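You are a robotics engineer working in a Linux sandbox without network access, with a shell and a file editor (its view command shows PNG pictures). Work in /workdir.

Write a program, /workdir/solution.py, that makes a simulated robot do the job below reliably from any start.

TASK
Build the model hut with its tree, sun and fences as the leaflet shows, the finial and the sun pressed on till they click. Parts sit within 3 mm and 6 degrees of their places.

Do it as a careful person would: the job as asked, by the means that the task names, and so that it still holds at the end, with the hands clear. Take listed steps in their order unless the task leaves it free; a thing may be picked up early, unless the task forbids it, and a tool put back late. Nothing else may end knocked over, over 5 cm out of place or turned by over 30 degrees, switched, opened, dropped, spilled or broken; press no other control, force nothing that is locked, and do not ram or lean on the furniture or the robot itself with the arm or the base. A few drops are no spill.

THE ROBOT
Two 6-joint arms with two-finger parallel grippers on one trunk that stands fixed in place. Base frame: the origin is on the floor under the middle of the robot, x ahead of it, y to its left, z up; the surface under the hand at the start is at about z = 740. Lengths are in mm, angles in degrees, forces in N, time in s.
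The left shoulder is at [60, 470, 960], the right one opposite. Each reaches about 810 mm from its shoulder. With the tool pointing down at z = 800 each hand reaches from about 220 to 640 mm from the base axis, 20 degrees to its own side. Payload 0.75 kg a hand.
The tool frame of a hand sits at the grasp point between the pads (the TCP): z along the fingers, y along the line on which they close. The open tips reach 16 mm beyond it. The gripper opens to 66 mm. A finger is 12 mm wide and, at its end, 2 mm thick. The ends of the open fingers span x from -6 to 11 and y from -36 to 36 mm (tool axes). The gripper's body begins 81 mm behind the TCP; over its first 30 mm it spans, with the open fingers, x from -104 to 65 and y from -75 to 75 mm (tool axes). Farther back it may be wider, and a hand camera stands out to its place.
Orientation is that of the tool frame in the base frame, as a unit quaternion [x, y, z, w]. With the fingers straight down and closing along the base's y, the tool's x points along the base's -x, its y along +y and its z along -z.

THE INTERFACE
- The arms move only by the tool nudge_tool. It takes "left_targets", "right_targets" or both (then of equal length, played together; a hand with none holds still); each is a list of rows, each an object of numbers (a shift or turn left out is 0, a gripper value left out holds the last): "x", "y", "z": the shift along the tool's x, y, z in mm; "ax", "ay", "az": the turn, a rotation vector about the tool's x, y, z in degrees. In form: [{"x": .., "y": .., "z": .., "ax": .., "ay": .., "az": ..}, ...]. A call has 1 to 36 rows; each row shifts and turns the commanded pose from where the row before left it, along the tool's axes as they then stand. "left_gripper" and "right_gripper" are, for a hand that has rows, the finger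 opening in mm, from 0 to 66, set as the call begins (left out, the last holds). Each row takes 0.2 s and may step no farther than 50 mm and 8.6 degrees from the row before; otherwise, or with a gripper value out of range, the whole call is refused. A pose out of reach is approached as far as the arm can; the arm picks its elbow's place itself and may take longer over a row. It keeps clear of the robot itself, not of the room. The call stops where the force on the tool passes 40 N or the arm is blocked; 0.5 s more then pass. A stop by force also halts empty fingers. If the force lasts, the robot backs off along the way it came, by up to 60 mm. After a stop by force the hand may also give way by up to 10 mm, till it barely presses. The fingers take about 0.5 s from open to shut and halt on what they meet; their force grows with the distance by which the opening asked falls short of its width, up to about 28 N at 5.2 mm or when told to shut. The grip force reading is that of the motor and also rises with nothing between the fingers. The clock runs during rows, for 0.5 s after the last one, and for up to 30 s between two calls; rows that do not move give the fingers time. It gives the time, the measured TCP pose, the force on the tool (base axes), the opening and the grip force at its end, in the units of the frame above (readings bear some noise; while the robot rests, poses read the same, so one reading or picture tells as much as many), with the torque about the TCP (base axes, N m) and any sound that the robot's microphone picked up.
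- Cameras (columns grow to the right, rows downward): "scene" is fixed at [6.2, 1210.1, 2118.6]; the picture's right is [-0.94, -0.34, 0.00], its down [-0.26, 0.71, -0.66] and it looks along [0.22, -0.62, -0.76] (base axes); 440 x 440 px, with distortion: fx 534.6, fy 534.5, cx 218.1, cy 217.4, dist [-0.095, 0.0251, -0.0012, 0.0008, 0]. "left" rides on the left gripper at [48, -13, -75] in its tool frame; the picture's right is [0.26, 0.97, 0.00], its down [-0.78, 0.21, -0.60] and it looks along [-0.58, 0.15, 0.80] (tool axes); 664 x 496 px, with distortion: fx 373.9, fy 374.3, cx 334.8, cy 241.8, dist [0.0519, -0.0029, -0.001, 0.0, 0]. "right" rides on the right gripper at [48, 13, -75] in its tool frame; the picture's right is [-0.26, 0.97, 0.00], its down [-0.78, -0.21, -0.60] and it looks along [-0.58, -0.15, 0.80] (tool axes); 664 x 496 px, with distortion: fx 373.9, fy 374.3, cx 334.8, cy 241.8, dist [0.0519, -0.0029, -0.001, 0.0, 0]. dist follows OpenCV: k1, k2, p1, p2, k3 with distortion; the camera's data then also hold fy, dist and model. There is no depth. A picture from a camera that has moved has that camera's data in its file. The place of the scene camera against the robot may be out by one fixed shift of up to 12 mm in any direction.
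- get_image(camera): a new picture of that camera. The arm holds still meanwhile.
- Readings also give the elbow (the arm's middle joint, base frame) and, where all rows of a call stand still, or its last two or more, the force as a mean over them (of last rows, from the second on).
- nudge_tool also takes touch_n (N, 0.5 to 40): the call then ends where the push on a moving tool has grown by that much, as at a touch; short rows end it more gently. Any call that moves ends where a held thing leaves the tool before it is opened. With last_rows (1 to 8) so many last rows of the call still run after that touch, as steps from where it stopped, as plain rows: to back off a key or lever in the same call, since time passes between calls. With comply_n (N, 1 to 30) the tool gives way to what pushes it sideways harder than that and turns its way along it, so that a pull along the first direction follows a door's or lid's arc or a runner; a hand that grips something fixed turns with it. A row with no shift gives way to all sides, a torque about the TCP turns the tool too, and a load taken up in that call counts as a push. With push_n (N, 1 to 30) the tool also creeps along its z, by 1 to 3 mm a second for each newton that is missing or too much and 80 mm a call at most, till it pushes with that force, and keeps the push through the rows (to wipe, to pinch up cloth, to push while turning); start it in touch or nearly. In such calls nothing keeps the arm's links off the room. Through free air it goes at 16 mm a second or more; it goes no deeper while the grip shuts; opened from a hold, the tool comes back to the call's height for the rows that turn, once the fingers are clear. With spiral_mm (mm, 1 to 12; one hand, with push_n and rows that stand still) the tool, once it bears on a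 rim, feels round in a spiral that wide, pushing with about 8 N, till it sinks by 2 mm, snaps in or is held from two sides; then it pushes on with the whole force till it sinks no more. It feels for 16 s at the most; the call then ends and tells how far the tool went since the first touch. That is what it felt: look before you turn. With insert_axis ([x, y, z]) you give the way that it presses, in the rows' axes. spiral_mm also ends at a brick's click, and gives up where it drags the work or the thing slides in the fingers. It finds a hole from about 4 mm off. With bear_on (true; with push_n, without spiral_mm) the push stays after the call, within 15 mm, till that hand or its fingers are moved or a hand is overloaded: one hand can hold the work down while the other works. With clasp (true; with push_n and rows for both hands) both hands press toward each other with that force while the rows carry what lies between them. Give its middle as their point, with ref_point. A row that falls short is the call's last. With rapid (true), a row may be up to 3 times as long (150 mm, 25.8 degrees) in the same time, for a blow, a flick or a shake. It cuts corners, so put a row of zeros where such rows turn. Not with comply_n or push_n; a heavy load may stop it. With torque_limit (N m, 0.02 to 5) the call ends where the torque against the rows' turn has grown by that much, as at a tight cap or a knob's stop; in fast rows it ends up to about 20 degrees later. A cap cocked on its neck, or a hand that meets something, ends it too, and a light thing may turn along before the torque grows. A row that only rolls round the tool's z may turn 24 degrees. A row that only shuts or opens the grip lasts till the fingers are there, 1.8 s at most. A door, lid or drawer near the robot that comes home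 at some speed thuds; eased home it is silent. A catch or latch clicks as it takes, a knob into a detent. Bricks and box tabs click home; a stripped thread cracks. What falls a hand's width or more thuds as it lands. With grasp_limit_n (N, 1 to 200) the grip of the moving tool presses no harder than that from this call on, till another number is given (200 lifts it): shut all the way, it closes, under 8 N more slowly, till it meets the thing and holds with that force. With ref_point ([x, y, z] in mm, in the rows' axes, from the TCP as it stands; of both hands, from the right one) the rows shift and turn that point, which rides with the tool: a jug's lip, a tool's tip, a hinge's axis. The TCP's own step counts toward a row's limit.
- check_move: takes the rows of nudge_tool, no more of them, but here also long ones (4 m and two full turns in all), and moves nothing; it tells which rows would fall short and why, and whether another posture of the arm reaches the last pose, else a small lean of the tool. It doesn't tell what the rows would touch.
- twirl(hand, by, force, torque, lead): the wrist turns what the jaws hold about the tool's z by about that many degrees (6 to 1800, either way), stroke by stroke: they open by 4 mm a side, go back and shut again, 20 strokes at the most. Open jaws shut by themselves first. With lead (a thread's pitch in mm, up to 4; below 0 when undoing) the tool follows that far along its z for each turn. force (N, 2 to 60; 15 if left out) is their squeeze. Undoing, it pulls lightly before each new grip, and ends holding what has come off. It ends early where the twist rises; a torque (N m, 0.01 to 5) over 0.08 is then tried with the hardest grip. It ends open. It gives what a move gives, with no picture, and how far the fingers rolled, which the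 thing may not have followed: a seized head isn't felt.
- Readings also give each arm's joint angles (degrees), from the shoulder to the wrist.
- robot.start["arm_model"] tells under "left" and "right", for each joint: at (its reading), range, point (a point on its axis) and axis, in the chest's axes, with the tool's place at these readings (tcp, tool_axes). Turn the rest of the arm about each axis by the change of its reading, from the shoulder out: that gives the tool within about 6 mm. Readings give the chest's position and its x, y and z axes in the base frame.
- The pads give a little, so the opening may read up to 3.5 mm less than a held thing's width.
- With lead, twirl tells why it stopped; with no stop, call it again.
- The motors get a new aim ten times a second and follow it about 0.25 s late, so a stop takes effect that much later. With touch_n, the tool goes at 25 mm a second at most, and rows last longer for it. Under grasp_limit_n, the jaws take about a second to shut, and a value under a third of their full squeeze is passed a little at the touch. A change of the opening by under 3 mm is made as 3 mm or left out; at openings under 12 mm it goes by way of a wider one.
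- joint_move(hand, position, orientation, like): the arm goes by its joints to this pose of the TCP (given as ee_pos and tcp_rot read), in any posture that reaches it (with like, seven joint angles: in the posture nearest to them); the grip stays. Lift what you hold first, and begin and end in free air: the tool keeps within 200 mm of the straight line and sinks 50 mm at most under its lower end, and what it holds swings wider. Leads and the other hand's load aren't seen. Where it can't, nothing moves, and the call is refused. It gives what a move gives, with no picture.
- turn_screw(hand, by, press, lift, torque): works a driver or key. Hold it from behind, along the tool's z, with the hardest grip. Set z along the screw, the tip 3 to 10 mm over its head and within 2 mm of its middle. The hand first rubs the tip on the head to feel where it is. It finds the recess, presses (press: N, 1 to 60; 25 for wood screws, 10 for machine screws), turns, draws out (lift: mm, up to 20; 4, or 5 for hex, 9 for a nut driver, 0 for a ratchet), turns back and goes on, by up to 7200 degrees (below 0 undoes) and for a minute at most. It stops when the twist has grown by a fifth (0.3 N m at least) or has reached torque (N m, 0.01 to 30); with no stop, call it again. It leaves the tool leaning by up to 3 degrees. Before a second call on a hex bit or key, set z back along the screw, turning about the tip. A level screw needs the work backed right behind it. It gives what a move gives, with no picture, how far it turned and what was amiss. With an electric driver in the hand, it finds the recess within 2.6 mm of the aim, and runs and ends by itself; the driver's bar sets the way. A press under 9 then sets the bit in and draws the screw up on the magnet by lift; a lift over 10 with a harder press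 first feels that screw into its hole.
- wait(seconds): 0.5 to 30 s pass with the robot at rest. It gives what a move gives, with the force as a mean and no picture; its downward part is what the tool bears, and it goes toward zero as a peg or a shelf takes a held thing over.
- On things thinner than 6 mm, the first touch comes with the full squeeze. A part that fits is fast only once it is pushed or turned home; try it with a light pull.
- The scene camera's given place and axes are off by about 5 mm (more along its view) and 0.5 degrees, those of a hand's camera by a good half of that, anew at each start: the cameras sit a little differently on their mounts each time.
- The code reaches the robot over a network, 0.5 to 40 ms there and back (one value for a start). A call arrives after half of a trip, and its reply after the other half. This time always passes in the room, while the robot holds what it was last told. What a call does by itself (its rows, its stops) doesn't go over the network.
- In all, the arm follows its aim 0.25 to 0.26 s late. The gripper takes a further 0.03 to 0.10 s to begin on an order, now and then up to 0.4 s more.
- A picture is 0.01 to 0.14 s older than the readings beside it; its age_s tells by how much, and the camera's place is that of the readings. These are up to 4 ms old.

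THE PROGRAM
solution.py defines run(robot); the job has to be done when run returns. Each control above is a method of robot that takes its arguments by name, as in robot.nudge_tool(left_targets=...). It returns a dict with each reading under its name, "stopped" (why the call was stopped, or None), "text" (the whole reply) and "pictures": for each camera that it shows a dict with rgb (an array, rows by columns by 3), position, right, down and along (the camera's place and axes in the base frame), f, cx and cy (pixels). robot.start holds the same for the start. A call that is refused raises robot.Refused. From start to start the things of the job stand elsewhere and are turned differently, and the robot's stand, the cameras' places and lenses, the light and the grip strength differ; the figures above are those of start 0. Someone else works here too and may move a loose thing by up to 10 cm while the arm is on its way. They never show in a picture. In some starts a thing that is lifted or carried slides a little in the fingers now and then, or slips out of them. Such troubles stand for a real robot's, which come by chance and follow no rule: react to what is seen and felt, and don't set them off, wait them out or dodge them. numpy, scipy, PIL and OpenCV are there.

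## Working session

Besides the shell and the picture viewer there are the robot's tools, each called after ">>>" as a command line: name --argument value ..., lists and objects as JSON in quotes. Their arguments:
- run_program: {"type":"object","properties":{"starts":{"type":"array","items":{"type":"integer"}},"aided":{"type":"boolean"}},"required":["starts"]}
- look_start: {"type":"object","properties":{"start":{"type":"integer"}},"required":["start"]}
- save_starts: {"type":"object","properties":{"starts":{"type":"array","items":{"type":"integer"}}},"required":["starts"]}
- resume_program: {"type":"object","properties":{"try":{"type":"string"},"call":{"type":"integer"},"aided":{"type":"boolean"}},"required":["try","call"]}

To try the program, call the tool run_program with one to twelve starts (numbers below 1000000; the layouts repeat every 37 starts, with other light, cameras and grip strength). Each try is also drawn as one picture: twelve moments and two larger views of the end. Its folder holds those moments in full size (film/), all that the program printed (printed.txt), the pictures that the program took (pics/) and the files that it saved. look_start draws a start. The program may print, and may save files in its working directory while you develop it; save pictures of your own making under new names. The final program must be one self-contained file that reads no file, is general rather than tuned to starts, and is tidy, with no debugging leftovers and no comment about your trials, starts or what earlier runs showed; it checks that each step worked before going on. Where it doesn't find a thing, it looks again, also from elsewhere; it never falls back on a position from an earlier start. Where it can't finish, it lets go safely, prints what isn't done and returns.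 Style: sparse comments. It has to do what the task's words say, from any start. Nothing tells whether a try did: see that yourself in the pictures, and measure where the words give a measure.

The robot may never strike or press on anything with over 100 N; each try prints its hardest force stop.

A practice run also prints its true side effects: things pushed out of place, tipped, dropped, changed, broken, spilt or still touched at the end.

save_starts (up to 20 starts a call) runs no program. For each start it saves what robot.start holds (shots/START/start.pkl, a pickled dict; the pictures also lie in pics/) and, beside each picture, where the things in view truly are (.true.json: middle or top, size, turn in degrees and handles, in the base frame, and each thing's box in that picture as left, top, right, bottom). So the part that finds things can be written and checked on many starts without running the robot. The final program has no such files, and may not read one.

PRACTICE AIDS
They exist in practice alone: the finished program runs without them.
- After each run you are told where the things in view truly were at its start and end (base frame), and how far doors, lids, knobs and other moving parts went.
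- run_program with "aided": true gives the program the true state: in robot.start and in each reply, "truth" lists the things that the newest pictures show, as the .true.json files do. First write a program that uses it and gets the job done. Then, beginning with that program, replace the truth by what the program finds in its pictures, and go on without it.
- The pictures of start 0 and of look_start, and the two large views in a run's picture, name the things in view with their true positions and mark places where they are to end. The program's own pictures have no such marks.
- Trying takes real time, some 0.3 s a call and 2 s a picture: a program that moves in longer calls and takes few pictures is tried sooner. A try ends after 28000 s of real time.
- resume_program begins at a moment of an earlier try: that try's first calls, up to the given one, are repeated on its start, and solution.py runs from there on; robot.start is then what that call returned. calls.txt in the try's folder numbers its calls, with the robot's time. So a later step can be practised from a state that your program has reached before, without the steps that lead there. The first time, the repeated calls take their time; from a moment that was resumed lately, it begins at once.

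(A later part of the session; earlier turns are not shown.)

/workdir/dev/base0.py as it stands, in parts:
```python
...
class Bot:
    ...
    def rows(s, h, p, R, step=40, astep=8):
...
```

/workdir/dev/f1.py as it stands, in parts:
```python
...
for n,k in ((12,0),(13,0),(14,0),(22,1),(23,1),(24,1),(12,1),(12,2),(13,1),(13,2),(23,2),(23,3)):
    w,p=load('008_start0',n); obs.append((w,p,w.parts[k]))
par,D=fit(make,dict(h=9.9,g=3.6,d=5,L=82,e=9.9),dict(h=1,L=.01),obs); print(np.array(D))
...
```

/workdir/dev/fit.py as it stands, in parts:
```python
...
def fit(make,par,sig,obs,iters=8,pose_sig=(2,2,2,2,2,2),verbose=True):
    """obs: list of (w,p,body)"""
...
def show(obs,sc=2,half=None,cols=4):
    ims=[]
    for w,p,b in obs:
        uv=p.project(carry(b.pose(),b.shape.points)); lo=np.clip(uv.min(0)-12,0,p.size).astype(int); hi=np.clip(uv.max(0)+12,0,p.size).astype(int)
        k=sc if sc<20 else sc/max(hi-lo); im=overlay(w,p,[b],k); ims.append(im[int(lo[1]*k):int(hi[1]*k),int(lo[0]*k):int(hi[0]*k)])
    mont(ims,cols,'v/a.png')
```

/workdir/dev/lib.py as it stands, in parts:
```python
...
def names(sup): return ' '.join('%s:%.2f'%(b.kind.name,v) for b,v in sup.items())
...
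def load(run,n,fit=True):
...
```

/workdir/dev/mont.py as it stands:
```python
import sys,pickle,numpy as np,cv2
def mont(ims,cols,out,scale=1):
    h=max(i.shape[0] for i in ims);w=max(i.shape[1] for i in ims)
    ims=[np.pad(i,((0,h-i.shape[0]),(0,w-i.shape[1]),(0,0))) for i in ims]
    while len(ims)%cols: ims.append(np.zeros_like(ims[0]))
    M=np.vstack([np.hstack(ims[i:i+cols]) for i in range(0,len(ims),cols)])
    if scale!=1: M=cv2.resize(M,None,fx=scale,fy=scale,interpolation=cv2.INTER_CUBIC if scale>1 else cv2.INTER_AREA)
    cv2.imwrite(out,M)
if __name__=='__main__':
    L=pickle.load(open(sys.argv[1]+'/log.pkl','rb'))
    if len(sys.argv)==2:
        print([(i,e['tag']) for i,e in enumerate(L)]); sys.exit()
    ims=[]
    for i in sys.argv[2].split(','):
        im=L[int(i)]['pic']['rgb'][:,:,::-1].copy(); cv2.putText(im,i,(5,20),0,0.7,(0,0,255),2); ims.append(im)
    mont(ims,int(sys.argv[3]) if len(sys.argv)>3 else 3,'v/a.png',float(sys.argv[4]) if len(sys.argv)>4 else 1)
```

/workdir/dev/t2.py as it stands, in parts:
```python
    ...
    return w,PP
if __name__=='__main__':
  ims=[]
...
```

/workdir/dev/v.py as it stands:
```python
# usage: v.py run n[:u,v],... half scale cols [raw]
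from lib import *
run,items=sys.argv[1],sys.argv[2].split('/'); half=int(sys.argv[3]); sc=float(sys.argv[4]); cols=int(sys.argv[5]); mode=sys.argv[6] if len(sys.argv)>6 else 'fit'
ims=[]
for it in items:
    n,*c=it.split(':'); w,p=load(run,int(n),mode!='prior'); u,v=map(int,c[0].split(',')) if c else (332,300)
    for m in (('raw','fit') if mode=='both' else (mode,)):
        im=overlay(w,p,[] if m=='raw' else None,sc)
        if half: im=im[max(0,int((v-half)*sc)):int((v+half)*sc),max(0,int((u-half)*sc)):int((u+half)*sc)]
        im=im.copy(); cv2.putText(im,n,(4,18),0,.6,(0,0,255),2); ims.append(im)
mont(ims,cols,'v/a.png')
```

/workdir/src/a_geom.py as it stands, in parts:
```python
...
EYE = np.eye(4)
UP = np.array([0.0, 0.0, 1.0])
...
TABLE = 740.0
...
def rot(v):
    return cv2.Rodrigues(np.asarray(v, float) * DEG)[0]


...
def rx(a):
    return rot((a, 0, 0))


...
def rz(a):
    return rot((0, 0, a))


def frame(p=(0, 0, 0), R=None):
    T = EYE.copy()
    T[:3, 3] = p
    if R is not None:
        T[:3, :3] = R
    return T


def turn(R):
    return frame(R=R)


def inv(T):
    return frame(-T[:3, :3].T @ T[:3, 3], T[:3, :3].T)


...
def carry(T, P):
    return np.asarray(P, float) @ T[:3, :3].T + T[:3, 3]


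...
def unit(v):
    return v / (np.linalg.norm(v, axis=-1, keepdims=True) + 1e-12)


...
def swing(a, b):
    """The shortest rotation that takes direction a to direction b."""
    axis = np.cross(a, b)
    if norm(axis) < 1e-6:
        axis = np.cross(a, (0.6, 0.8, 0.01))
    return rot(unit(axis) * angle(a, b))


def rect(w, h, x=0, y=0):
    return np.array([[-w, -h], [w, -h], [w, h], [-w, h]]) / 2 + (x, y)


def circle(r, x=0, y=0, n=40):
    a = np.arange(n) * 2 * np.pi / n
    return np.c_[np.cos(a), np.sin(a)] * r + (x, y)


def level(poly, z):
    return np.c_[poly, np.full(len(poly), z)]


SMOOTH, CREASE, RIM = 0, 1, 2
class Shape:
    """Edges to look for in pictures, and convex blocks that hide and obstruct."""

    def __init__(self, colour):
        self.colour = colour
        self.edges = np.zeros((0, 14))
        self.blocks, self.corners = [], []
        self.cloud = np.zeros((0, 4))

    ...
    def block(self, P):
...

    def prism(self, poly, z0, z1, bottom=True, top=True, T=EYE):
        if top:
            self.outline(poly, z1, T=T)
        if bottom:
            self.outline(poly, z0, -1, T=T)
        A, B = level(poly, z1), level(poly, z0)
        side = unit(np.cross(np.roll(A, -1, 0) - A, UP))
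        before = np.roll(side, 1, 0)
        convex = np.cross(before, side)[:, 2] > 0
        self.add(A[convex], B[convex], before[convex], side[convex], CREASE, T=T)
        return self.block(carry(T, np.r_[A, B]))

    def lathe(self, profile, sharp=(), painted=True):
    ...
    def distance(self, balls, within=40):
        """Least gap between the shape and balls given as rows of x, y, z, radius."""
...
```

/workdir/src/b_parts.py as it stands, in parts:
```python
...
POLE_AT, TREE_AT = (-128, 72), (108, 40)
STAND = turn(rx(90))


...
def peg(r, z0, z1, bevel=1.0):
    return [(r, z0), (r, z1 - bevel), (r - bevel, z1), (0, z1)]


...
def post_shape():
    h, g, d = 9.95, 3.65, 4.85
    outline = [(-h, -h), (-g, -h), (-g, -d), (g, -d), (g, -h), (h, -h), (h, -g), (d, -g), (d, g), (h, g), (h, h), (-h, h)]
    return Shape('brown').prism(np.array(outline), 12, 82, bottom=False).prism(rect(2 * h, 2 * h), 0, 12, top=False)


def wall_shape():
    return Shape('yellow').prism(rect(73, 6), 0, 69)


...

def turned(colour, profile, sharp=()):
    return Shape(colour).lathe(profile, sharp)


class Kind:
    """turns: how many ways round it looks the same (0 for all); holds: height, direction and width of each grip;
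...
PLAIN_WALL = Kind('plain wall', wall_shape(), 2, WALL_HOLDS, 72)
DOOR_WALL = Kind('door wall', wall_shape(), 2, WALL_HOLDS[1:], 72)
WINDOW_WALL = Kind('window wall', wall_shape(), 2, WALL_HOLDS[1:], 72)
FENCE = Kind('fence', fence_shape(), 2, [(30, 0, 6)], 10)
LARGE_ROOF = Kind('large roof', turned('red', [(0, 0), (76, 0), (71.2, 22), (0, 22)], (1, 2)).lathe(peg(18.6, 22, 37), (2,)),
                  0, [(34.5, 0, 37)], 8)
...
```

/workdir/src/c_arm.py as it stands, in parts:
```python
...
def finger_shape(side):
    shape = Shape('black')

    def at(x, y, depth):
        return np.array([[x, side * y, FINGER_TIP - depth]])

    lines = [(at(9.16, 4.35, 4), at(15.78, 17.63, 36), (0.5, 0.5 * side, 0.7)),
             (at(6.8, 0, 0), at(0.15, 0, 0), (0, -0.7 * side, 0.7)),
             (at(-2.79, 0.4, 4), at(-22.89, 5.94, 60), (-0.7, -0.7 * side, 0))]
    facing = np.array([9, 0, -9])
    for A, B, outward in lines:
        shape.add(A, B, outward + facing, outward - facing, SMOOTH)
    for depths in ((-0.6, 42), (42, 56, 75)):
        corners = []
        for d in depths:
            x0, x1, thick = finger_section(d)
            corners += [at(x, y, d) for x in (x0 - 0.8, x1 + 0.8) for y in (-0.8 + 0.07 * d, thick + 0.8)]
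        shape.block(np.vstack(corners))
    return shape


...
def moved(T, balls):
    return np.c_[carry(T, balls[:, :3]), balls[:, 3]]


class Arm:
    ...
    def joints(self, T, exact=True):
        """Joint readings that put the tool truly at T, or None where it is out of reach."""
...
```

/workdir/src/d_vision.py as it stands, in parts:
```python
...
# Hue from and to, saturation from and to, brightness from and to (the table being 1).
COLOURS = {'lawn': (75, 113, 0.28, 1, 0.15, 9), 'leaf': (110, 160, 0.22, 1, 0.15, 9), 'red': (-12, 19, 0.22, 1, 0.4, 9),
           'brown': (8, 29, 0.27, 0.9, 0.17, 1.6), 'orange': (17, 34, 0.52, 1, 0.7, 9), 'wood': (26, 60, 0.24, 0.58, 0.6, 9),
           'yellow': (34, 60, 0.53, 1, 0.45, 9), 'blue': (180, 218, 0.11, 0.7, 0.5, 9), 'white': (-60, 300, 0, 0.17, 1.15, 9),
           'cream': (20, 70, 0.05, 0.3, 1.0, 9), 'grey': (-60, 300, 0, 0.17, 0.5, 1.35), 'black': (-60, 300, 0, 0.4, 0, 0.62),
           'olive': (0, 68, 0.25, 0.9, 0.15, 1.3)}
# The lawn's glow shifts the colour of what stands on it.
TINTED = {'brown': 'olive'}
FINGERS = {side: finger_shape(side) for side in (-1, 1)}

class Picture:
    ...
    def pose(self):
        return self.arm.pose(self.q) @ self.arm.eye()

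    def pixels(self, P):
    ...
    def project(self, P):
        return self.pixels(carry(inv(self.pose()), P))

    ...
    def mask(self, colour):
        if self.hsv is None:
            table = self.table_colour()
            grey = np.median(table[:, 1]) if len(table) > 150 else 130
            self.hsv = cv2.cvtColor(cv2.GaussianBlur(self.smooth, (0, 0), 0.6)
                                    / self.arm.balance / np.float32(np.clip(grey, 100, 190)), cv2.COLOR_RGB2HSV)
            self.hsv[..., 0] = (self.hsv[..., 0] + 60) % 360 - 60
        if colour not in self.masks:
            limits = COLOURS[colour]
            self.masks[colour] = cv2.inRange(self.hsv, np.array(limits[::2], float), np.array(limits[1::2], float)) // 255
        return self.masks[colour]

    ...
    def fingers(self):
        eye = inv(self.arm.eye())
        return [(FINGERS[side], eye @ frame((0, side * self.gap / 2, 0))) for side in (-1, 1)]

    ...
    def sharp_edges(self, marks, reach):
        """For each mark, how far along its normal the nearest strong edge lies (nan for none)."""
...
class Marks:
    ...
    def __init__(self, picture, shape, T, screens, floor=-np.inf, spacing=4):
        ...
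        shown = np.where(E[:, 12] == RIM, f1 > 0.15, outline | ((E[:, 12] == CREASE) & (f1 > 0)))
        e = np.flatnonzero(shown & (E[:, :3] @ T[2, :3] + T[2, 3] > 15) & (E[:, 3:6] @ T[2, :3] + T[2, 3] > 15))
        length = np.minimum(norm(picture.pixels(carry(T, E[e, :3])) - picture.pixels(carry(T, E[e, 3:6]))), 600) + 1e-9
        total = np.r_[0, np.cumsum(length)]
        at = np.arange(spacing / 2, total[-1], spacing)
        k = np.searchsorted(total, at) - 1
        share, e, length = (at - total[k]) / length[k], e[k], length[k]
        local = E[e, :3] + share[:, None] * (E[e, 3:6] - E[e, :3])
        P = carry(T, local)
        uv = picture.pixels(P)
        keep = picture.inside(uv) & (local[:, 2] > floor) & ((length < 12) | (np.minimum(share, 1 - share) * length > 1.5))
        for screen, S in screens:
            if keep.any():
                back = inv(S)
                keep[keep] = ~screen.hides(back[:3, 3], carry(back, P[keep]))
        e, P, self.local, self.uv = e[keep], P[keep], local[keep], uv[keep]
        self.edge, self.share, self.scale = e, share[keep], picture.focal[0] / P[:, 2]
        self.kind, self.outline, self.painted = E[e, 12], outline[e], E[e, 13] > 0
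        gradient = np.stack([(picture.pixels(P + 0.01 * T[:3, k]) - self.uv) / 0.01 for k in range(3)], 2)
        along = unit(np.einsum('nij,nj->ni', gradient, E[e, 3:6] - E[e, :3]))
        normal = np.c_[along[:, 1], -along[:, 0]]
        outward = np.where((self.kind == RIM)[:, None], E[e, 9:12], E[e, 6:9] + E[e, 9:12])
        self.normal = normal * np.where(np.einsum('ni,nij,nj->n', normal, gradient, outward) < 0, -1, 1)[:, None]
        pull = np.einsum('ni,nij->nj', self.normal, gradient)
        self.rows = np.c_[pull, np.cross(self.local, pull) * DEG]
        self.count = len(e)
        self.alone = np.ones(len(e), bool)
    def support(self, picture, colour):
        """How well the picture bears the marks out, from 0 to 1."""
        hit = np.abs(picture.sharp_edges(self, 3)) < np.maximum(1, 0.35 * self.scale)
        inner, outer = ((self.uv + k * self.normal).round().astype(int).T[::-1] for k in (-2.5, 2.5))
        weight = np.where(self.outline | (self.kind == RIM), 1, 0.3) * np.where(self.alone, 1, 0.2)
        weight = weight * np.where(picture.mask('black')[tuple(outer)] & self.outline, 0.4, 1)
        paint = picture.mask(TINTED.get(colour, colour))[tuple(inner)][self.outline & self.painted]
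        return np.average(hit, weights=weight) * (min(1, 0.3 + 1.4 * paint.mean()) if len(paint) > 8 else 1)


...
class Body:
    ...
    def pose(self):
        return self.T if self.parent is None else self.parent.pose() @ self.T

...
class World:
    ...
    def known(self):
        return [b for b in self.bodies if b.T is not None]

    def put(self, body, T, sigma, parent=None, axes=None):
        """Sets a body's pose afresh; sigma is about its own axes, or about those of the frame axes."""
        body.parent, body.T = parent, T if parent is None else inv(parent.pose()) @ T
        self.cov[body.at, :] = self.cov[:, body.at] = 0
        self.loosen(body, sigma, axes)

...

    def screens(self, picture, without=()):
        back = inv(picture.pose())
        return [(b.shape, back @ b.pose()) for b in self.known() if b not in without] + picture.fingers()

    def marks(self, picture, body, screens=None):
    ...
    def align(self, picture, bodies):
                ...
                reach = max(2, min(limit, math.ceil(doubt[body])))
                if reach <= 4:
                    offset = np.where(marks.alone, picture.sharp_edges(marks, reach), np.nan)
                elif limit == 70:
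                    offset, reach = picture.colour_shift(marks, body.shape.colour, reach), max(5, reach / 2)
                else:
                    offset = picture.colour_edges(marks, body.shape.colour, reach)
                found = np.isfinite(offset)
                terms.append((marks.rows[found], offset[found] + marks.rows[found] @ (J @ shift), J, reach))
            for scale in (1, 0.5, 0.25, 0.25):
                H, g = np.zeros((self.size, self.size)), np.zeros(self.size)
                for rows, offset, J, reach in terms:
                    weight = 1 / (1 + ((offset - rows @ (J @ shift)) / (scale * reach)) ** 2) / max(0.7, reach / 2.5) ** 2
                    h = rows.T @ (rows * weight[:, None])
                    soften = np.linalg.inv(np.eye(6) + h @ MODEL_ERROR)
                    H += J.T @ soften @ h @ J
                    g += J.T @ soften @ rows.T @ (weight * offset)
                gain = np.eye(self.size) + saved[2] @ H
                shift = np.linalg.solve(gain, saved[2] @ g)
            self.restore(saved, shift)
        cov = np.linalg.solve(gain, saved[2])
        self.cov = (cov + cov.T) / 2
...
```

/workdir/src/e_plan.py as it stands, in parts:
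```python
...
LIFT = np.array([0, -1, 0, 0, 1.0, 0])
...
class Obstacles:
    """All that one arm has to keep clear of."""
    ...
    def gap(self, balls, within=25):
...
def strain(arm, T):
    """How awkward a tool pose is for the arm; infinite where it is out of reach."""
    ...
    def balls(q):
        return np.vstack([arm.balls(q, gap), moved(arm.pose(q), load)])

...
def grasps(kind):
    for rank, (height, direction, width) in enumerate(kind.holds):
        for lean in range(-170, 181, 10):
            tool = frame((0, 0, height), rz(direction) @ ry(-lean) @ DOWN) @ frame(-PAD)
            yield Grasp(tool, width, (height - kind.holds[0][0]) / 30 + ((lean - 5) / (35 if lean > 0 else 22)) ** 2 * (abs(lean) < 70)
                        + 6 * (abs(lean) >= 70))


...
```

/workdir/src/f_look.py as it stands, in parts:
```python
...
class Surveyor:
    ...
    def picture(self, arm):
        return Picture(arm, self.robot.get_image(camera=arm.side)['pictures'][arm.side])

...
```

```bash
cd /workdir && cat runs/010_start8/log.txt | cut -c1-200 | sed 's/lawn:[0-9.]* //; s/tray:[0-9.]* //g'
```

```text
  24   37 CHECKPOINT survey call 24
  24   37 post True [299.45 211.15 748.  ]
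  24   37 post True [299.52 267.15 748.  ]
  24   37 post True [299.58 323.15 748.  ]
  24   37 post True [299.65 379.15 748.  ]
  24   37 plain wall True [512.49 239.9  748.  ]
  24   37 plain wall True [512.62 349.9  748.  ]
  24   37 door wall True [437.62 349.99 748.  ]
  24   37 window wall True [437.49 239.99 748.  ]
  24   37 fence True [365.49 240.07 748.  ]
  24   37 fence True [365.62 350.07 748.  ]
  24   37 pole True [475.05 294.94 746.  ]
  24   37 sun False [396. 260. 752.]
  24   37 large roof True [ 481.54 -298.09  758.  ]
  24   37 medium roof True [ 327.05 -289.95  758.  ]
  24   37 small roof True [ 309.43 -417.94  758.  ]
  24   37 finial True [ 399.25 -396.32  758.  ]
  24   37 trunk True [ 399.21 -444.52  746.  ]
  24   37 large crown True [ 457.32 -432.57  758.  ]
  24   37 small crown False [ 596. -344.  740.]
  27   42 pic 12 left tray:1.00
  29   45 pic 13 left tray:0.71
  31   49 pic 14 left tray:1.00
  31   51 examine sun False [396. 260. 752.] [0. 0. 1.]
  34   56 pic 15 right tray:1.00
  36   60 pic 16 right tray:0.98
  40   68 pic 17 right tray:0.58
  40   71 examine small crown True [ 599.85 -343.7   744.2 ] [-0.2   0.24  0.95]
  40   72 TROUBLE sun 'NoneType' object has no attribute 'arm'
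  40   72 plain wall plan 1.5784912162818403 [ 2.5  0.  59. ] [0. 0. 0.] 22
  44   81 pic 18 left plain wall:0.88
  52   87 pic 19 left plain wall:0.99
  52   87 take 0.9940633245382587 5.0 [-0.26  0.13 -3.07 -0.05  0.16  0.08]
  54   92 pic 20 left plain wall:0.77
  56   96 pic 21 right plain wall:0.17
  58   99 pic 22 right plain wall:0.27
  61  106 pic 23 left plain wall:0.44
  65  110 back [ 0.07 -0.26  1.11 -0.04 -0.06 -0.12]
  68  114 pic 24 left plain wall:0.95
  68  114 door wall plan 1.42125925322337 [ 2.5  0.  67. ] [0. 0. 0.] 22
  71  119 pic 25 left door wall:0.88
  78  125 pic 26 left door wall:0.79
  78  125 take 0.7896577107103423 5.0 [ 0.76 -0.78  0.9  -0.41  0.06 -0.05]
  80  130 pic 27 left door wall:0.65
  82  134 pic 28 right door wall:0.22
  84  137 pic 29 right door wall:0.61
  87  145 pic 30 left door wall:0.69
  91  150 back [-0.17 -0.67  0.34 -0.09 -0.19  0.04]
  94  153 pic 31 left door wall:0.91
  94  153 window wall plan 1.3981933879034234 [ 1.25  0.   67.33] [  0. -10.   0.] 22
  96  156 pic 32 left window wall:0.91
 103  162 pic 33 left window wall:0.98
 103  162 take 0.9803027539668066 5.0 [ 1.81 -0.61 -1.49 -0.36  0.42  0.17]
 105  167 pic 34 left window wall:0.66
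 107  172 pic 35 right window wall:0.17
 109  175 pic 36 right window wall:0.50
 112  182 pic 37 left window wall:0.98
 116  186 back [ 1.63  0.04 -0.24 -0.24 -0.21  0.11]
 119  189 pic 38 left window wall:0.81
 119  189 fence plan 1.8961824710002468 [ 2.5  0.  37. ] [0. 0. 0.] 22
 121  192 pic 39 left fence:0.39
 121  192 TROUBLE fence the fence is not where it was
 121  192 pole plan 1.2544960662128384 [  1.25   0.   102.33] [  0. -10.   0.] 28
 123  195 pic 40 left pole:0.97
 131  202 pic 41 left pole:0.15
 131  202 take 0.14826687760884524 10.8 [ 1.13 -0.13  1.41 -0.08 -0.22 -0.19]
 133  207 pic 42 left pole:0.83
 135  211 pic 43 right pole:0.89
 137  214 pic 44 right pole:0.73
 140  221 pic 45 left pole:0.39
 144  226 back [-0.22  0.06  0.44 -0.15  0.02 -0.02]
 147  230 pic 46 left pole:0.93
 147  230 large roof plan 1.498748761685356 [ 2.5  0.  41.5] [0. 0. 0.] 53
 150  234 pic 47 right large roof:0.81
 157  240 pic 48 right large roof:0.87
 157  240 take 0.8748135626926519 35.1 [ 0.43  0.25  0.72  0.24  0.1  -0.14]
 159  245 pic 49 right large roof:0.80
 161  249 pic 50 left large roof:0.95
 163  252 pic 51 left large roof:0.71
 166  259 pic 52 right large roof:0.90
 170  263 back [ 0.84 -0.28  0.12 -0.1  -0.27  0.03]
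 173  266 pic 53 right large roof:0.77
 173  266 medium roof plan 1.9476566059262779 [ 2.5  0.  42. ] [0. 0. 0.] 39
 175  269 pic 54 right medium roof:0.77
 182  274 pic 55 right medium roof:0.72
 182  274 take 0.7157072544404022 23.0 [ 0.16  0.34  1.29 -0.29 -0.19 -0.4 ]
 182  275 TROUBLE medium roof no free way
```

```bash
cd /workdir && python dev/v.py 010_start8 21:332,260/28:332,260/35:332,260/39:332,260/41:332,260/43:332,260/50:332,260/51:332,260/12:332,260/14:332,260 190 1.05 5 fit
```

```text
(no output)
```

View /workdir/v/a.png

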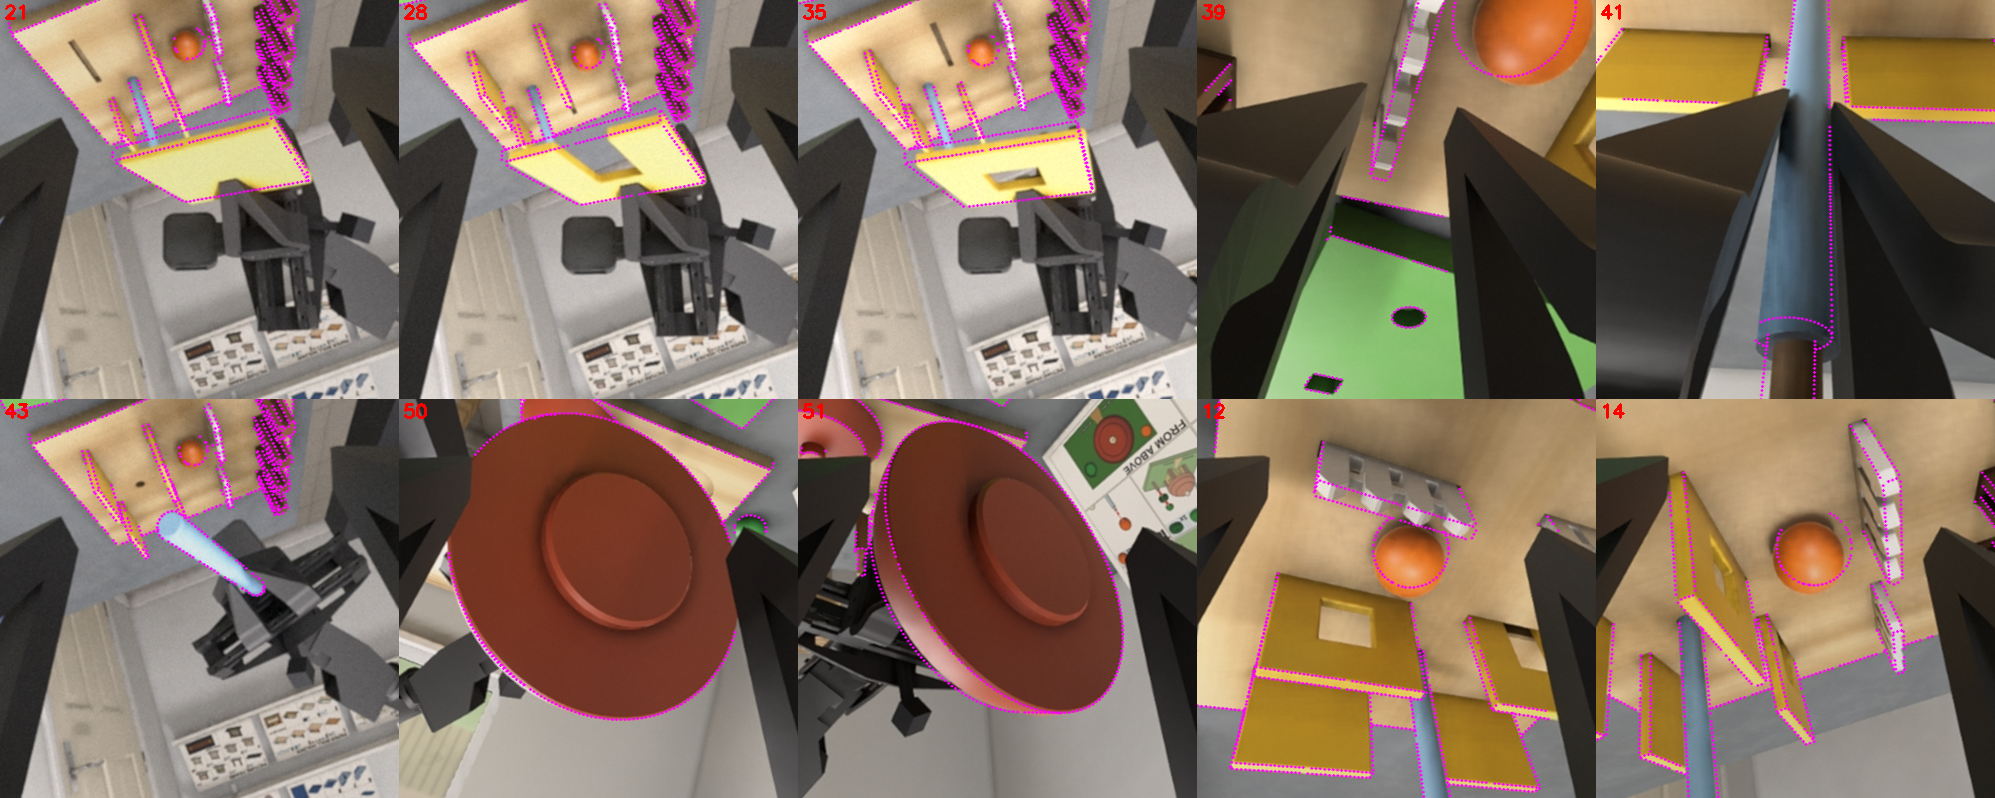

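```bash
cd /workdir && python dev/v.py 010_start8 18:350,248/19:350,248/26:350,248/33:350,248/13:330,248 248 1.6 5 fit && python - <<'E'
import cv2,numpy as np
a=cv2.imread('/workdir/v/a.png'); w=a.shape[1]//5
t=[a[:,j*w+240:(j+1)*w-240] for j in range(4)]+[a[:,4*w+60:-60]]
cv2.imwrite('/workdir/v/a.png',np.hstack(t))
E
```

```text
(no output)
```

View /workdir/v/a.png

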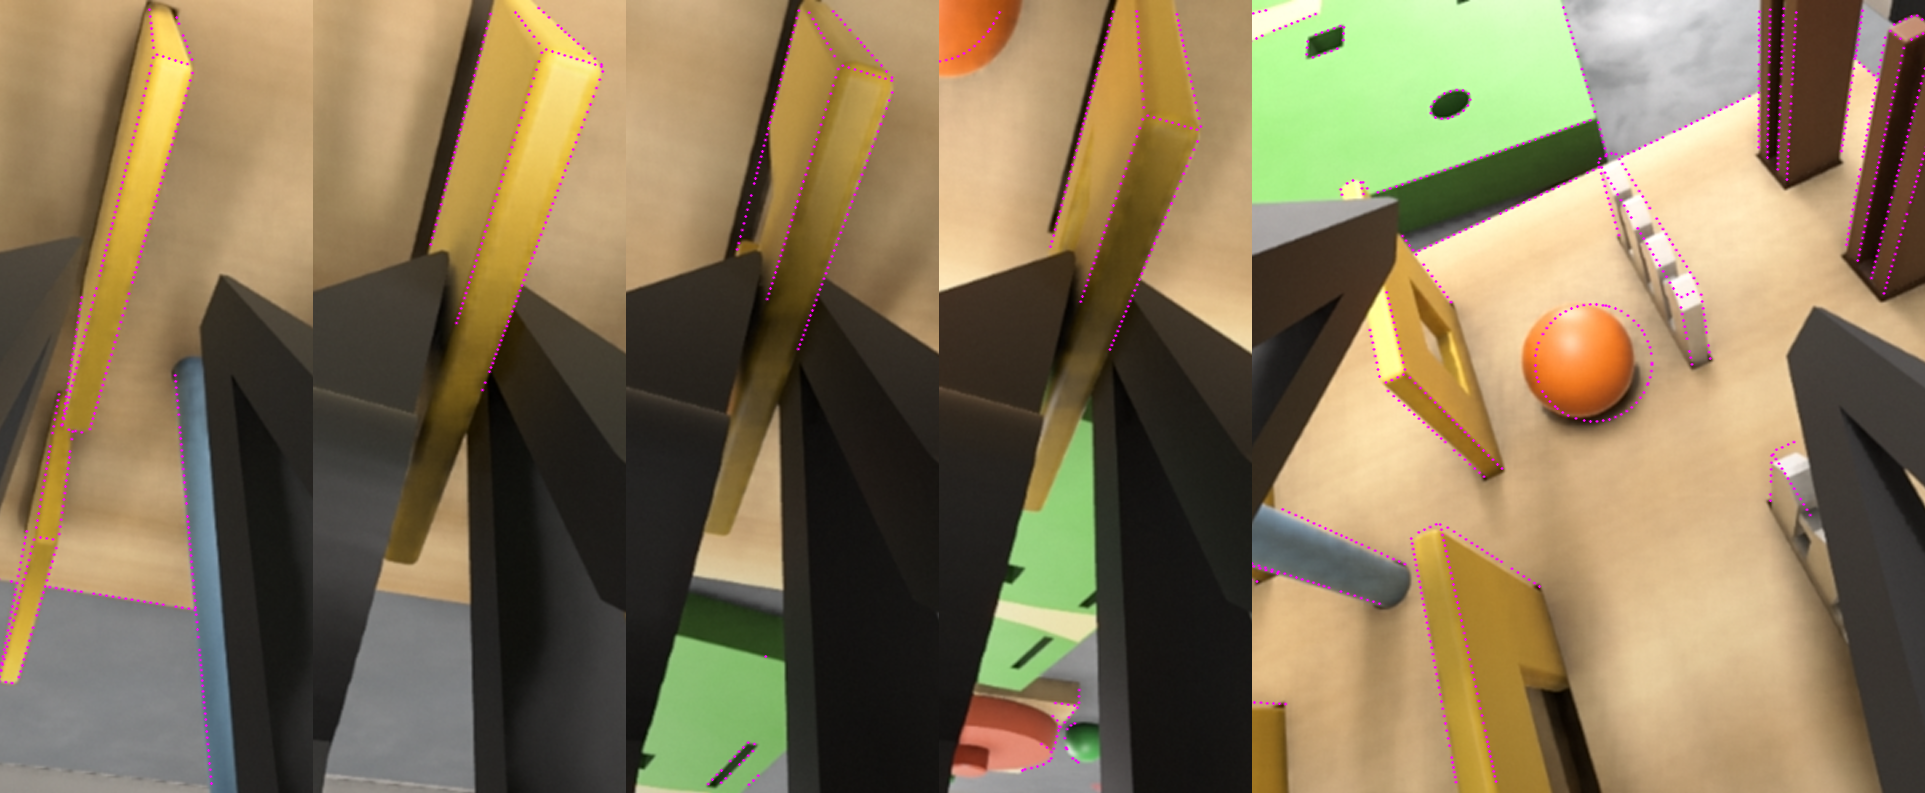

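```bash
cd /workdir && cat > dev/q4.py <<'E'
from lib import *
ims=[]
for run,n,k in (('008_start0',12,8),('008_start0',22,8),('010_start8',12,8),('008_start0',12,7),('010_start8',12,7),('010_start8',13,6)):
    w,p=load(run,n); b=w.parts[k]; T=b.pose(); side=np.sign(carry(inv(T),p.pose()[:3,3])[1])
    S=4.5; Z,X=np.mgrid[75:-3:-1/S,-40:40:1/S]; P=carry(T,np.c_[X.ravel(),np.full(X.size,3*side),Z.ravel()]); uv=p.project(P).reshape(*X.shape,2).astype(np.float32)
    im=cv2.remap(np.ascontiguousarray(p.rgb[:,:,::-1]),uv,None,cv2.INTER_CUBIC)
    for z in range(0,75,10): im[int((75-z)*S),::6]=(255,0,0); cv2.putText(im,str(z),(0,int((75-z)*S)),0,.4,(255,0,0))
    for x in range(-30,40,10): im[::6,int((x+40)*S)]=(255,0,0)
    ims.append(im)
mont(ims,3,'v/a.png')
E
python dev/q4.py
```

```text
(no output)
```

View /workdir/v/a.png

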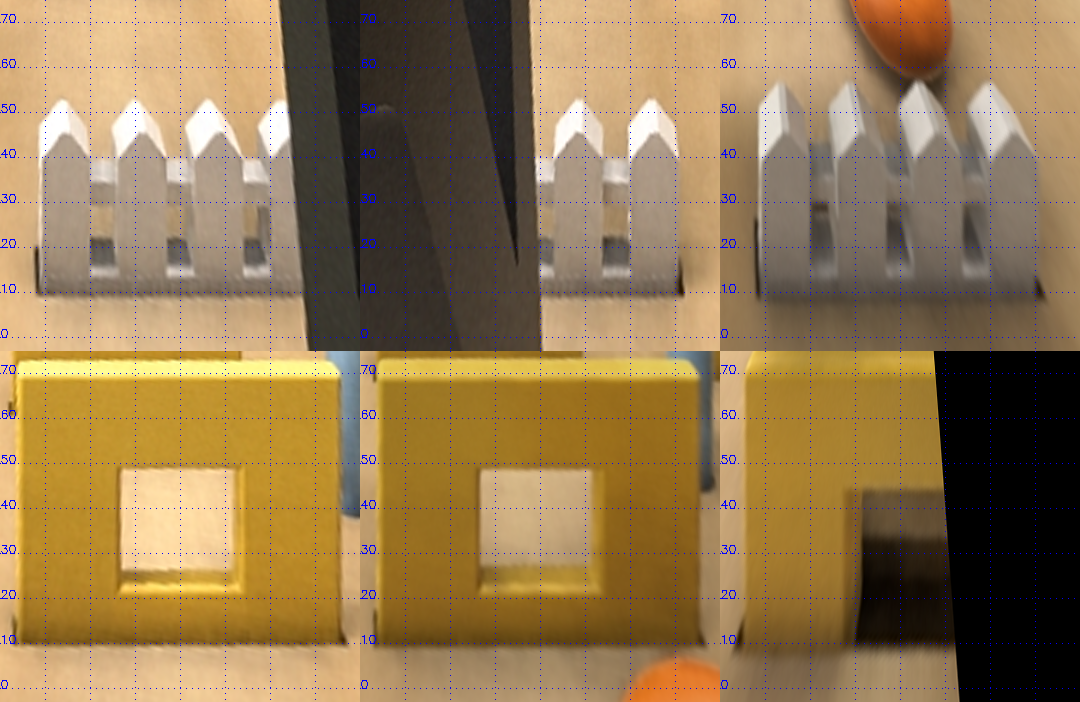

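```bash
cd /workdir && python - <<'E'
p='src/a_geom.py'; s=open(p).read()
s=s.replace("""    def __init__(self, colour):
        self.colour = colour
""","""    def __init__(self, colour, bevel=0.0):
        self.colour, self.bevel = colour, bevel
""")
s=s.replace("top=True, T=EYE):","top=True, solid=True, T=EYE):")
s=s.replace("""        return self.block(carry(T, np.r_[A, B]))
""","""        return self.block(carry(T, np.r_[A, B])) if solid else self

    def plate(self, outlines, pieces, thickness=6):
        \"\"\"An upright plate; openings run clockwise, and the convex pieces make up its bulk.\"\"\"
        upright = turn(rx(90))
        for poly in outlines:
            self.prism(np.array(poly, float), -thickness / 2, thickness / 2, solid=False, T=upright)
        for poly in pieces:
            self.block(carry(upright, np.r_[level(poly, -thickness / 2), level(poly, thickness / 2)]))
        return self
""")
s=s.replace('''def circle(''','''def span(x0, x1, y0, y1):
    return rect(x1 - x0, y1 - y0, (x0 + x1) / 2, (y0 + y1) / 2)


def circle(''')
open(p,'w').write(s)

p='src/d_vision.py'; s=open(p).read()
s=s.replace("""        P = carry(T, local)
        uv = picture.pixels(P)
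""","""        both = E[e, 6:9] + E[e, 9:12]
        grazing = unit(np.cross(E[e, 3:6] - E[e, :3], inv(T)[:3, 3] - local))
        outward = np.where(outline[e, None], grazing * np.sign((grazing * both).sum(1, keepdims=True)), unit(both))
        rounding = shape.bevel * (E[e, 12:13] == CREASE)
        local = local + rounding * (outward - 2 * both / np.maximum((both * both).sum(1, keepdims=True), 0.5))
        P = carry(T, local)
        uv = picture.pixels(P)
""")
s=s.replace("""        gradient = np.stack(""","""        self.blur = np.where(self.outline | (self.kind == RIM), 0.08, 0.1 + 0.45 * shape.bevel) * self.scale
        gradient = np.stack(""")
s=s.replace("hit = np.abs(picture.sharp_edges(self, 3)) < np.maximum(1, 0.35 * self.scale)","hit = np.abs(picture.sharp_edges(self, 3)) < np.maximum(1, 0.25 * self.scale + self.blur)")
s=s.replace("terms.append((marks.rows[found], offset[found] + marks.rows[found] @ (J @ shift), J, reach))","terms.append((marks.rows[found], offset[found] + marks.rows[found] @ (J @ shift), J, reach, marks.blur[found]))")
s=s.replace("""                for rows, offset, J, reach in terms:
                    weight = 1 / (1 + ((offset - rows @ (J @ shift)) / (scale * reach)) ** 2) / max(0.7, reach / 2.5) ** 2
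""","""                for rows, offset, J, reach, blur in terms:
                    miss = (offset - rows @ (J @ shift)) / np.hypot(scale * reach, blur)
                    weight = 1 / (1 + miss ** 2) / (max(0.6, reach / 2.5) ** 2 + 4 * blur ** 2)
""")
a=s.index("COLOURS = "); b=s.index("# The lawn's glow")
s=s[:a]+"""COLOURS = {'lawn': [(75, 113, 0.28, 1, 0.15, 9)], 'leaf': [(110, 160, 0.22, 1, 0.15, 9)], 'red': [(-12, 19, 0.22, 1, 0.4, 9)],
           'brown': [(8, 29, 0.27, 0.9, 0.17, 1.6)], 'olive': [(0, 68, 0.25, 0.9, 0.15, 1.3)], 'orange': [(14, 34, 0.52, 1, 0.7, 9)],
           'wood': [(26, 60, 0.24, 0.58, 0.6, 9)], 'yellow': [(34, 66, 0.53, 1, 0.3, 9), (49, 66, 0.33, 1, 1.3, 9)],
           'blue': [(170, 222, 0.11, 0.7, 0.3, 9)], 'white': [(-60, 300, 0, 0.17, 1.15, 9)], 'pale': [(-60, 300, 0, 0.24, 0.6, 9)],
           'cream': [(20, 70, 0.05, 0.3, 1.0, 9)], 'black': [(-60, 300, 0, 0.4, 0, 0.62)]}
"""+s[b:]
s=s.replace("TINTED = {'brown': 'olive'}","TINTED = {'brown': 'olive', 'white': 'pale'}")
s=s.replace("""            limits = COLOURS[colour]
            self.masks[colour] = cv2.inRange(self.hsv, np.array(limits[::2], float), np.array(limits[1::2], float)) // 255
""","""            self.masks[colour] = np.max([cv2.inRange(self.hsv, box[::2], box[1::2]) for box in np.array(COLOURS[colour], float)], 0) // 255
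""")
s=s.replace("cv2.inRange(self.hsv, box[::2], box[1::2])","cv2.inRange(self.hsv, box[::2].copy(), box[1::2].copy())")
open(p,'w').write(s)

p='src/c_arm.py'; s=open(p).read()
s=s.replace("for y in (-0.8 + 0.07 * d, thick + 0.8)]","for y in (0.1 * d - 0.2, thick + 0.8)]")
open(p,'w').write(s)

p='src/b_parts.py'; s=open(p).read()
a=s.index("def wall_shape"); b=s.index("def turned")
s=s[:a]+'''def wall_shape(half=0, sill=0, lintel=0, w=36.5, h=69, t=6, bevel=1.0):
    outlines, pieces = [span(-w, w, 0, h)], [span(-w, w, lintel, h)]
    if half:
        pieces += [span(-w, -half, 0, h), span(half, w, 0, h)]
        opening = span(-half, half, sill, lintel)[[0, 3, 2, 1]]
        if sill:
            outlines.append(opening)
            pieces.append(span(-w, w, 0, sill))
        else:
            outlines = [np.r_[opening, outlines[0][[1, 2, 3, 0]]]]
    return Shape('yellow', bevel).plate(outlines, pieces, t)


def fence_shape():
    pickets = [np.array([(5.5, 14), (5.5, 39.5), (0, 45), (-5.5, 39.5), (-5.5, 14)]) + (x, 0) for x in (25.5, 8.5, -8.5, -25.5)]
    outline = np.vstack([[(-31, 0), (31, 0)], np.vstack(pickets)[1:-1]])
    return Shape('white', 0.3).plate([outline], pickets + [span(-31, 31, 0, 14), span(-31, 31, 29, 34)])


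'''+s[b:]
s=s.replace("STAND = turn(rx(90))\n","")
s=s.replace("Kind('door wall', wall_shape()","Kind('door wall', wall_shape(12, 0, 44)").replace("Kind('window wall', wall_shape()","Kind('window wall', wall_shape(13, 22, 48)")
s=s.replace("h, g, d = 9.95, 3.65, 4.85","h, g, d = 10, 3.6, 4.9").replace("return Shape('brown').prism(np.array(outline)","return Shape('brown', 0.4).prism(np.array(outline)")
open(p,'w').write(s)
E
cat > dev/f3.py <<'E'
from fit import *
def obs_of(lst,loosen=None):
    out=[]
    for run,n,k in lst:
        w,p=load(run,n); b=w.parts[k]
        if loosen is not None:
            w.put(b,b.pose(),loosen); r=w.align(p,[b]); print(n,names(r),end=' ')
        out.append((w,p,b))
    return out
if __name__=='__main__':
  R='010_start8'; Q='008_start0'
  o=obs_of([(R,35,7),(R,36,7),(R,12,7),(R,13,7),(R,14,7),(Q,12,7),(R,32,7),(R,37,7)],(2,2,2,2,2,2))
  fit(lambda **k: wall_shape(**k),dict(half=13,sill=22,lintel=48,w=36.5,h=69,t=6),dict(h=.01),o)
  o2=obs_of([(R,28,6),(R,29,6),(R,13,6),(R,25,6)],(2,2,2,2,2,2))
  fit(lambda **k: wall_shape(**k),dict(half=12,lintel=44,w=36.5,h=69,t=6),dict(h=.01),o2)
  o3=obs_of([(R,21,4),(R,22,4),(R,18,4),(R,24,4),(R,12,4)],(2,2,2,2,2,2))
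  fit(lambda **k: wall_shape(**k),dict(w=36.5,h=69,t=6),dict(h=.01),o3)
  o4=obs_of([(R,39,8),(R,12,8),(Q,12,8)],(1,1,1,1,1,1))
  o5=obs_of([(R,50,12),(R,51,12),(R,47,12),(R,53,12)])
  fit(lambda r=76,r2=71,h=22,k=18.6,t=37,p=38.6,d=8: turned('red',[(0,0),(r,0),(r2,h),(0,h)],(1,2)).lathe(peg(k,h,t),(2,)).lathe([(0,-d),(p,-d),(p,0)],(1,)),dict(r=76,r2=71.2,h=22,k=18.6,t=37,p=38,d=8),dict(r=.01,p=2),o5)
  show(o[:2]+o2[:2]+o3[:1]+o4+o5[:2],380,cols=5)
E
python dev/f3.py
```

```text
35 window wall:0.91 36 window wall:0.90 12 window wall:0.89 13 window wall:0.91 14 window wall:0.94 12 window wall:0.92 32 window wall:0.92 37 window wall:0.96 half=13.28(0.09) sill=20.44(0.18) lintel=47.99(0.11) w=35.77(0.15) h=69.00(0.01) t=6.14(0.03)
res [0.48 0.64 0.24 0.18 0.23 0.27 0.27 0.2 ]
28 door wall:0.90 29 door wall:0.80 13 door wall:0.69 25 door wall:0.93 half=12.25(0.13) lintel=41.20(0.24) w=36.45(0.24) h=69.00(0.01) t=5.81(0.05)
res [0.48 0.51 0.26 0.5 ]
21 plain wall:0.93 22 plain wall:0.83 18 plain wall:0.99 24 plain wall:1.00 12 plain wall:0.81 w=36.06(0.21) h=69.00(0.01) t=5.86(0.04)
res [0.42 0.36 0.22 0.21 0.25]
39 fence:0.86 12 fence:0.78 12 fence:0.76 r=76.00(0.01) r2=71.40(0.12) h=19.85(0.21) k=18.31(0.11) t=36.55(0.59) p=38.47(0.03) d=7.17(0.06)
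res [0.14 0.16 0.21 0.26]
```

View /workdir/v/a.png

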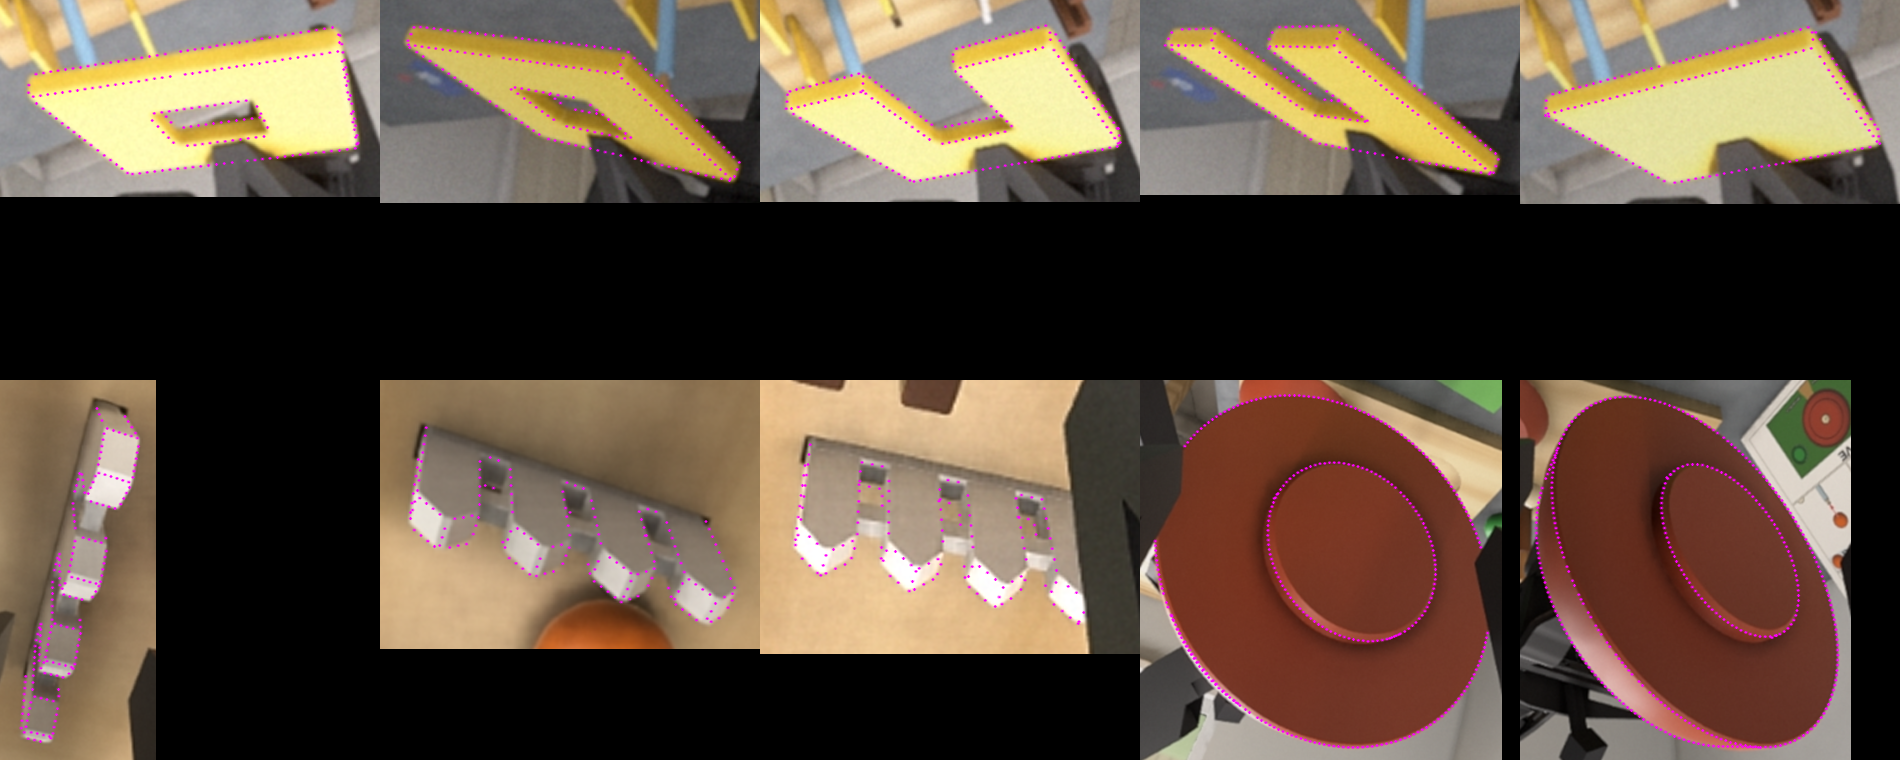

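```bash
cd /workdir && python - <<'E'
p='src/d_vision.py'; s=open(p).read()
s=s.replace("""        return [(b.shape, back @ b.pose()) for b in self.known() if b not in without] + picture.fingers()
""","""        other = picture.arm.other
        hand = back @ other.pose()
        return ([(b.shape, back @ b.pose()) for b in self.known()] + picture.fingers()
                + [(FINGERS[side], hand @ frame((0, side * other.gap / 2, 0))) for side in (-1, 1)] + [(PALM, hand)])
""").replace("def screens(self, picture, without=()):","def screens(self, picture):")
s=s.replace("FINGERS = {","PALM = (Shape('black').block(np.vstack([level(rect(56, 160), z) for z in (-62, -200)]))\n        .block(np.vstack([level(rect(46, 50, 52), z) for z in (-60, -105)])))\nFINGERS = {")
open(p,'w').write(s)
p='src/b_parts.py'; s=open(p).read()
s=s.replace("wall_shape(12, 0, 44)","wall_shape(12, 0, 41.5)").replace("wall_shape(13, 22, 48)","wall_shape(13.2, 20.6, 48.2)").replace("w=36.5, h=69,","w=36.4, h=69.3,")
s=s.replace("turned('red', [(0, 0), (76, 0), (71.2, 22), (0, 22)], (1, 2)).lathe(peg(18.6, 22, 37), (2,)),","turned('red', [(0, 0), (76, 0), (71.4, 20.5), (0, 20.5)], (1, 2)).lathe(peg(18.4, 20.5, 36.5), (2,))\n                  .lathe([(0, -7.5), (38.5, -7.5), (38.5, 0)], (1,)),")
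s=s.replace("[(30, 0, 6)], 10)","[(27, 0, 6, x) for x in (-8.5, 8.5)], 10)")
open(p,'w').write(s)
p='src/e_plan.py'; s=open(p).read()
s=s.replace("for rank, (height, direction, width) in enumerate(kind.holds):","for height, direction, width, *aside in kind.holds:").replace("frame((0, 0, height), rz(direction)","frame((sum(aside), 0, height), rz(direction)")
open(p,'w').write(s)
E
cat > dev/q5.py <<'E'
from lib import *
w,p=load('010_start8',55,False); arm=w.arms[1]; part=arm.held
z = unit(np.array([0.3, -arm.sign, -0.1])); opts = []
for roll in range(0, 360, 15):
    T = frame((420, 90 * arm.sign, 1010), rot(z * roll) @ swing(UP, z)); opts.append((strain(arm, T) - .3 * T[2, 0], T))
q=arm.joints(min(opts, key=lambda o: o[0])[1]); ob=Obstacles(w,arm,[part],floor=TABLE+45); load_=moved(part.T,part.shape.cloud)
print(arm.q,q)
for up in (0,3,6,9,13,22):
    qq=arm.q+up*LIFT; B=np.vstack([arm.balls(qq),moved(arm.pose(qq),load_)]); print(up,ob.gap(B),arm.pose(qq)[:3,3],[ (k,round(sh.distance(moved(b,B)),1)) for k,(sh,b) in enumerate(ob.things) if sh.distance(moved(b,B))<25])
E
python dev/q5.py
```

```text
[ 33.94   9.53 123.61  -1.73  45.72   4.75] [ 33.13  15.5  117.25 121.96  50.86  25.67]
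0 14.893355481308618 [ 336.12 -290.42  841.89] [(15, np.float64(23.3))]
3 25 [ 332.18 -292.97  858.94] []
6 25 [ 327.51 -296.02  875.72] []
9 25 [ 322.1  -299.54  892.18] []
13 25 [ 313.78 -304.97  913.56] []
22 16.833267987107092 [ 290.65 -320.11  958.78] [(21, np.float64(16.8))]
```

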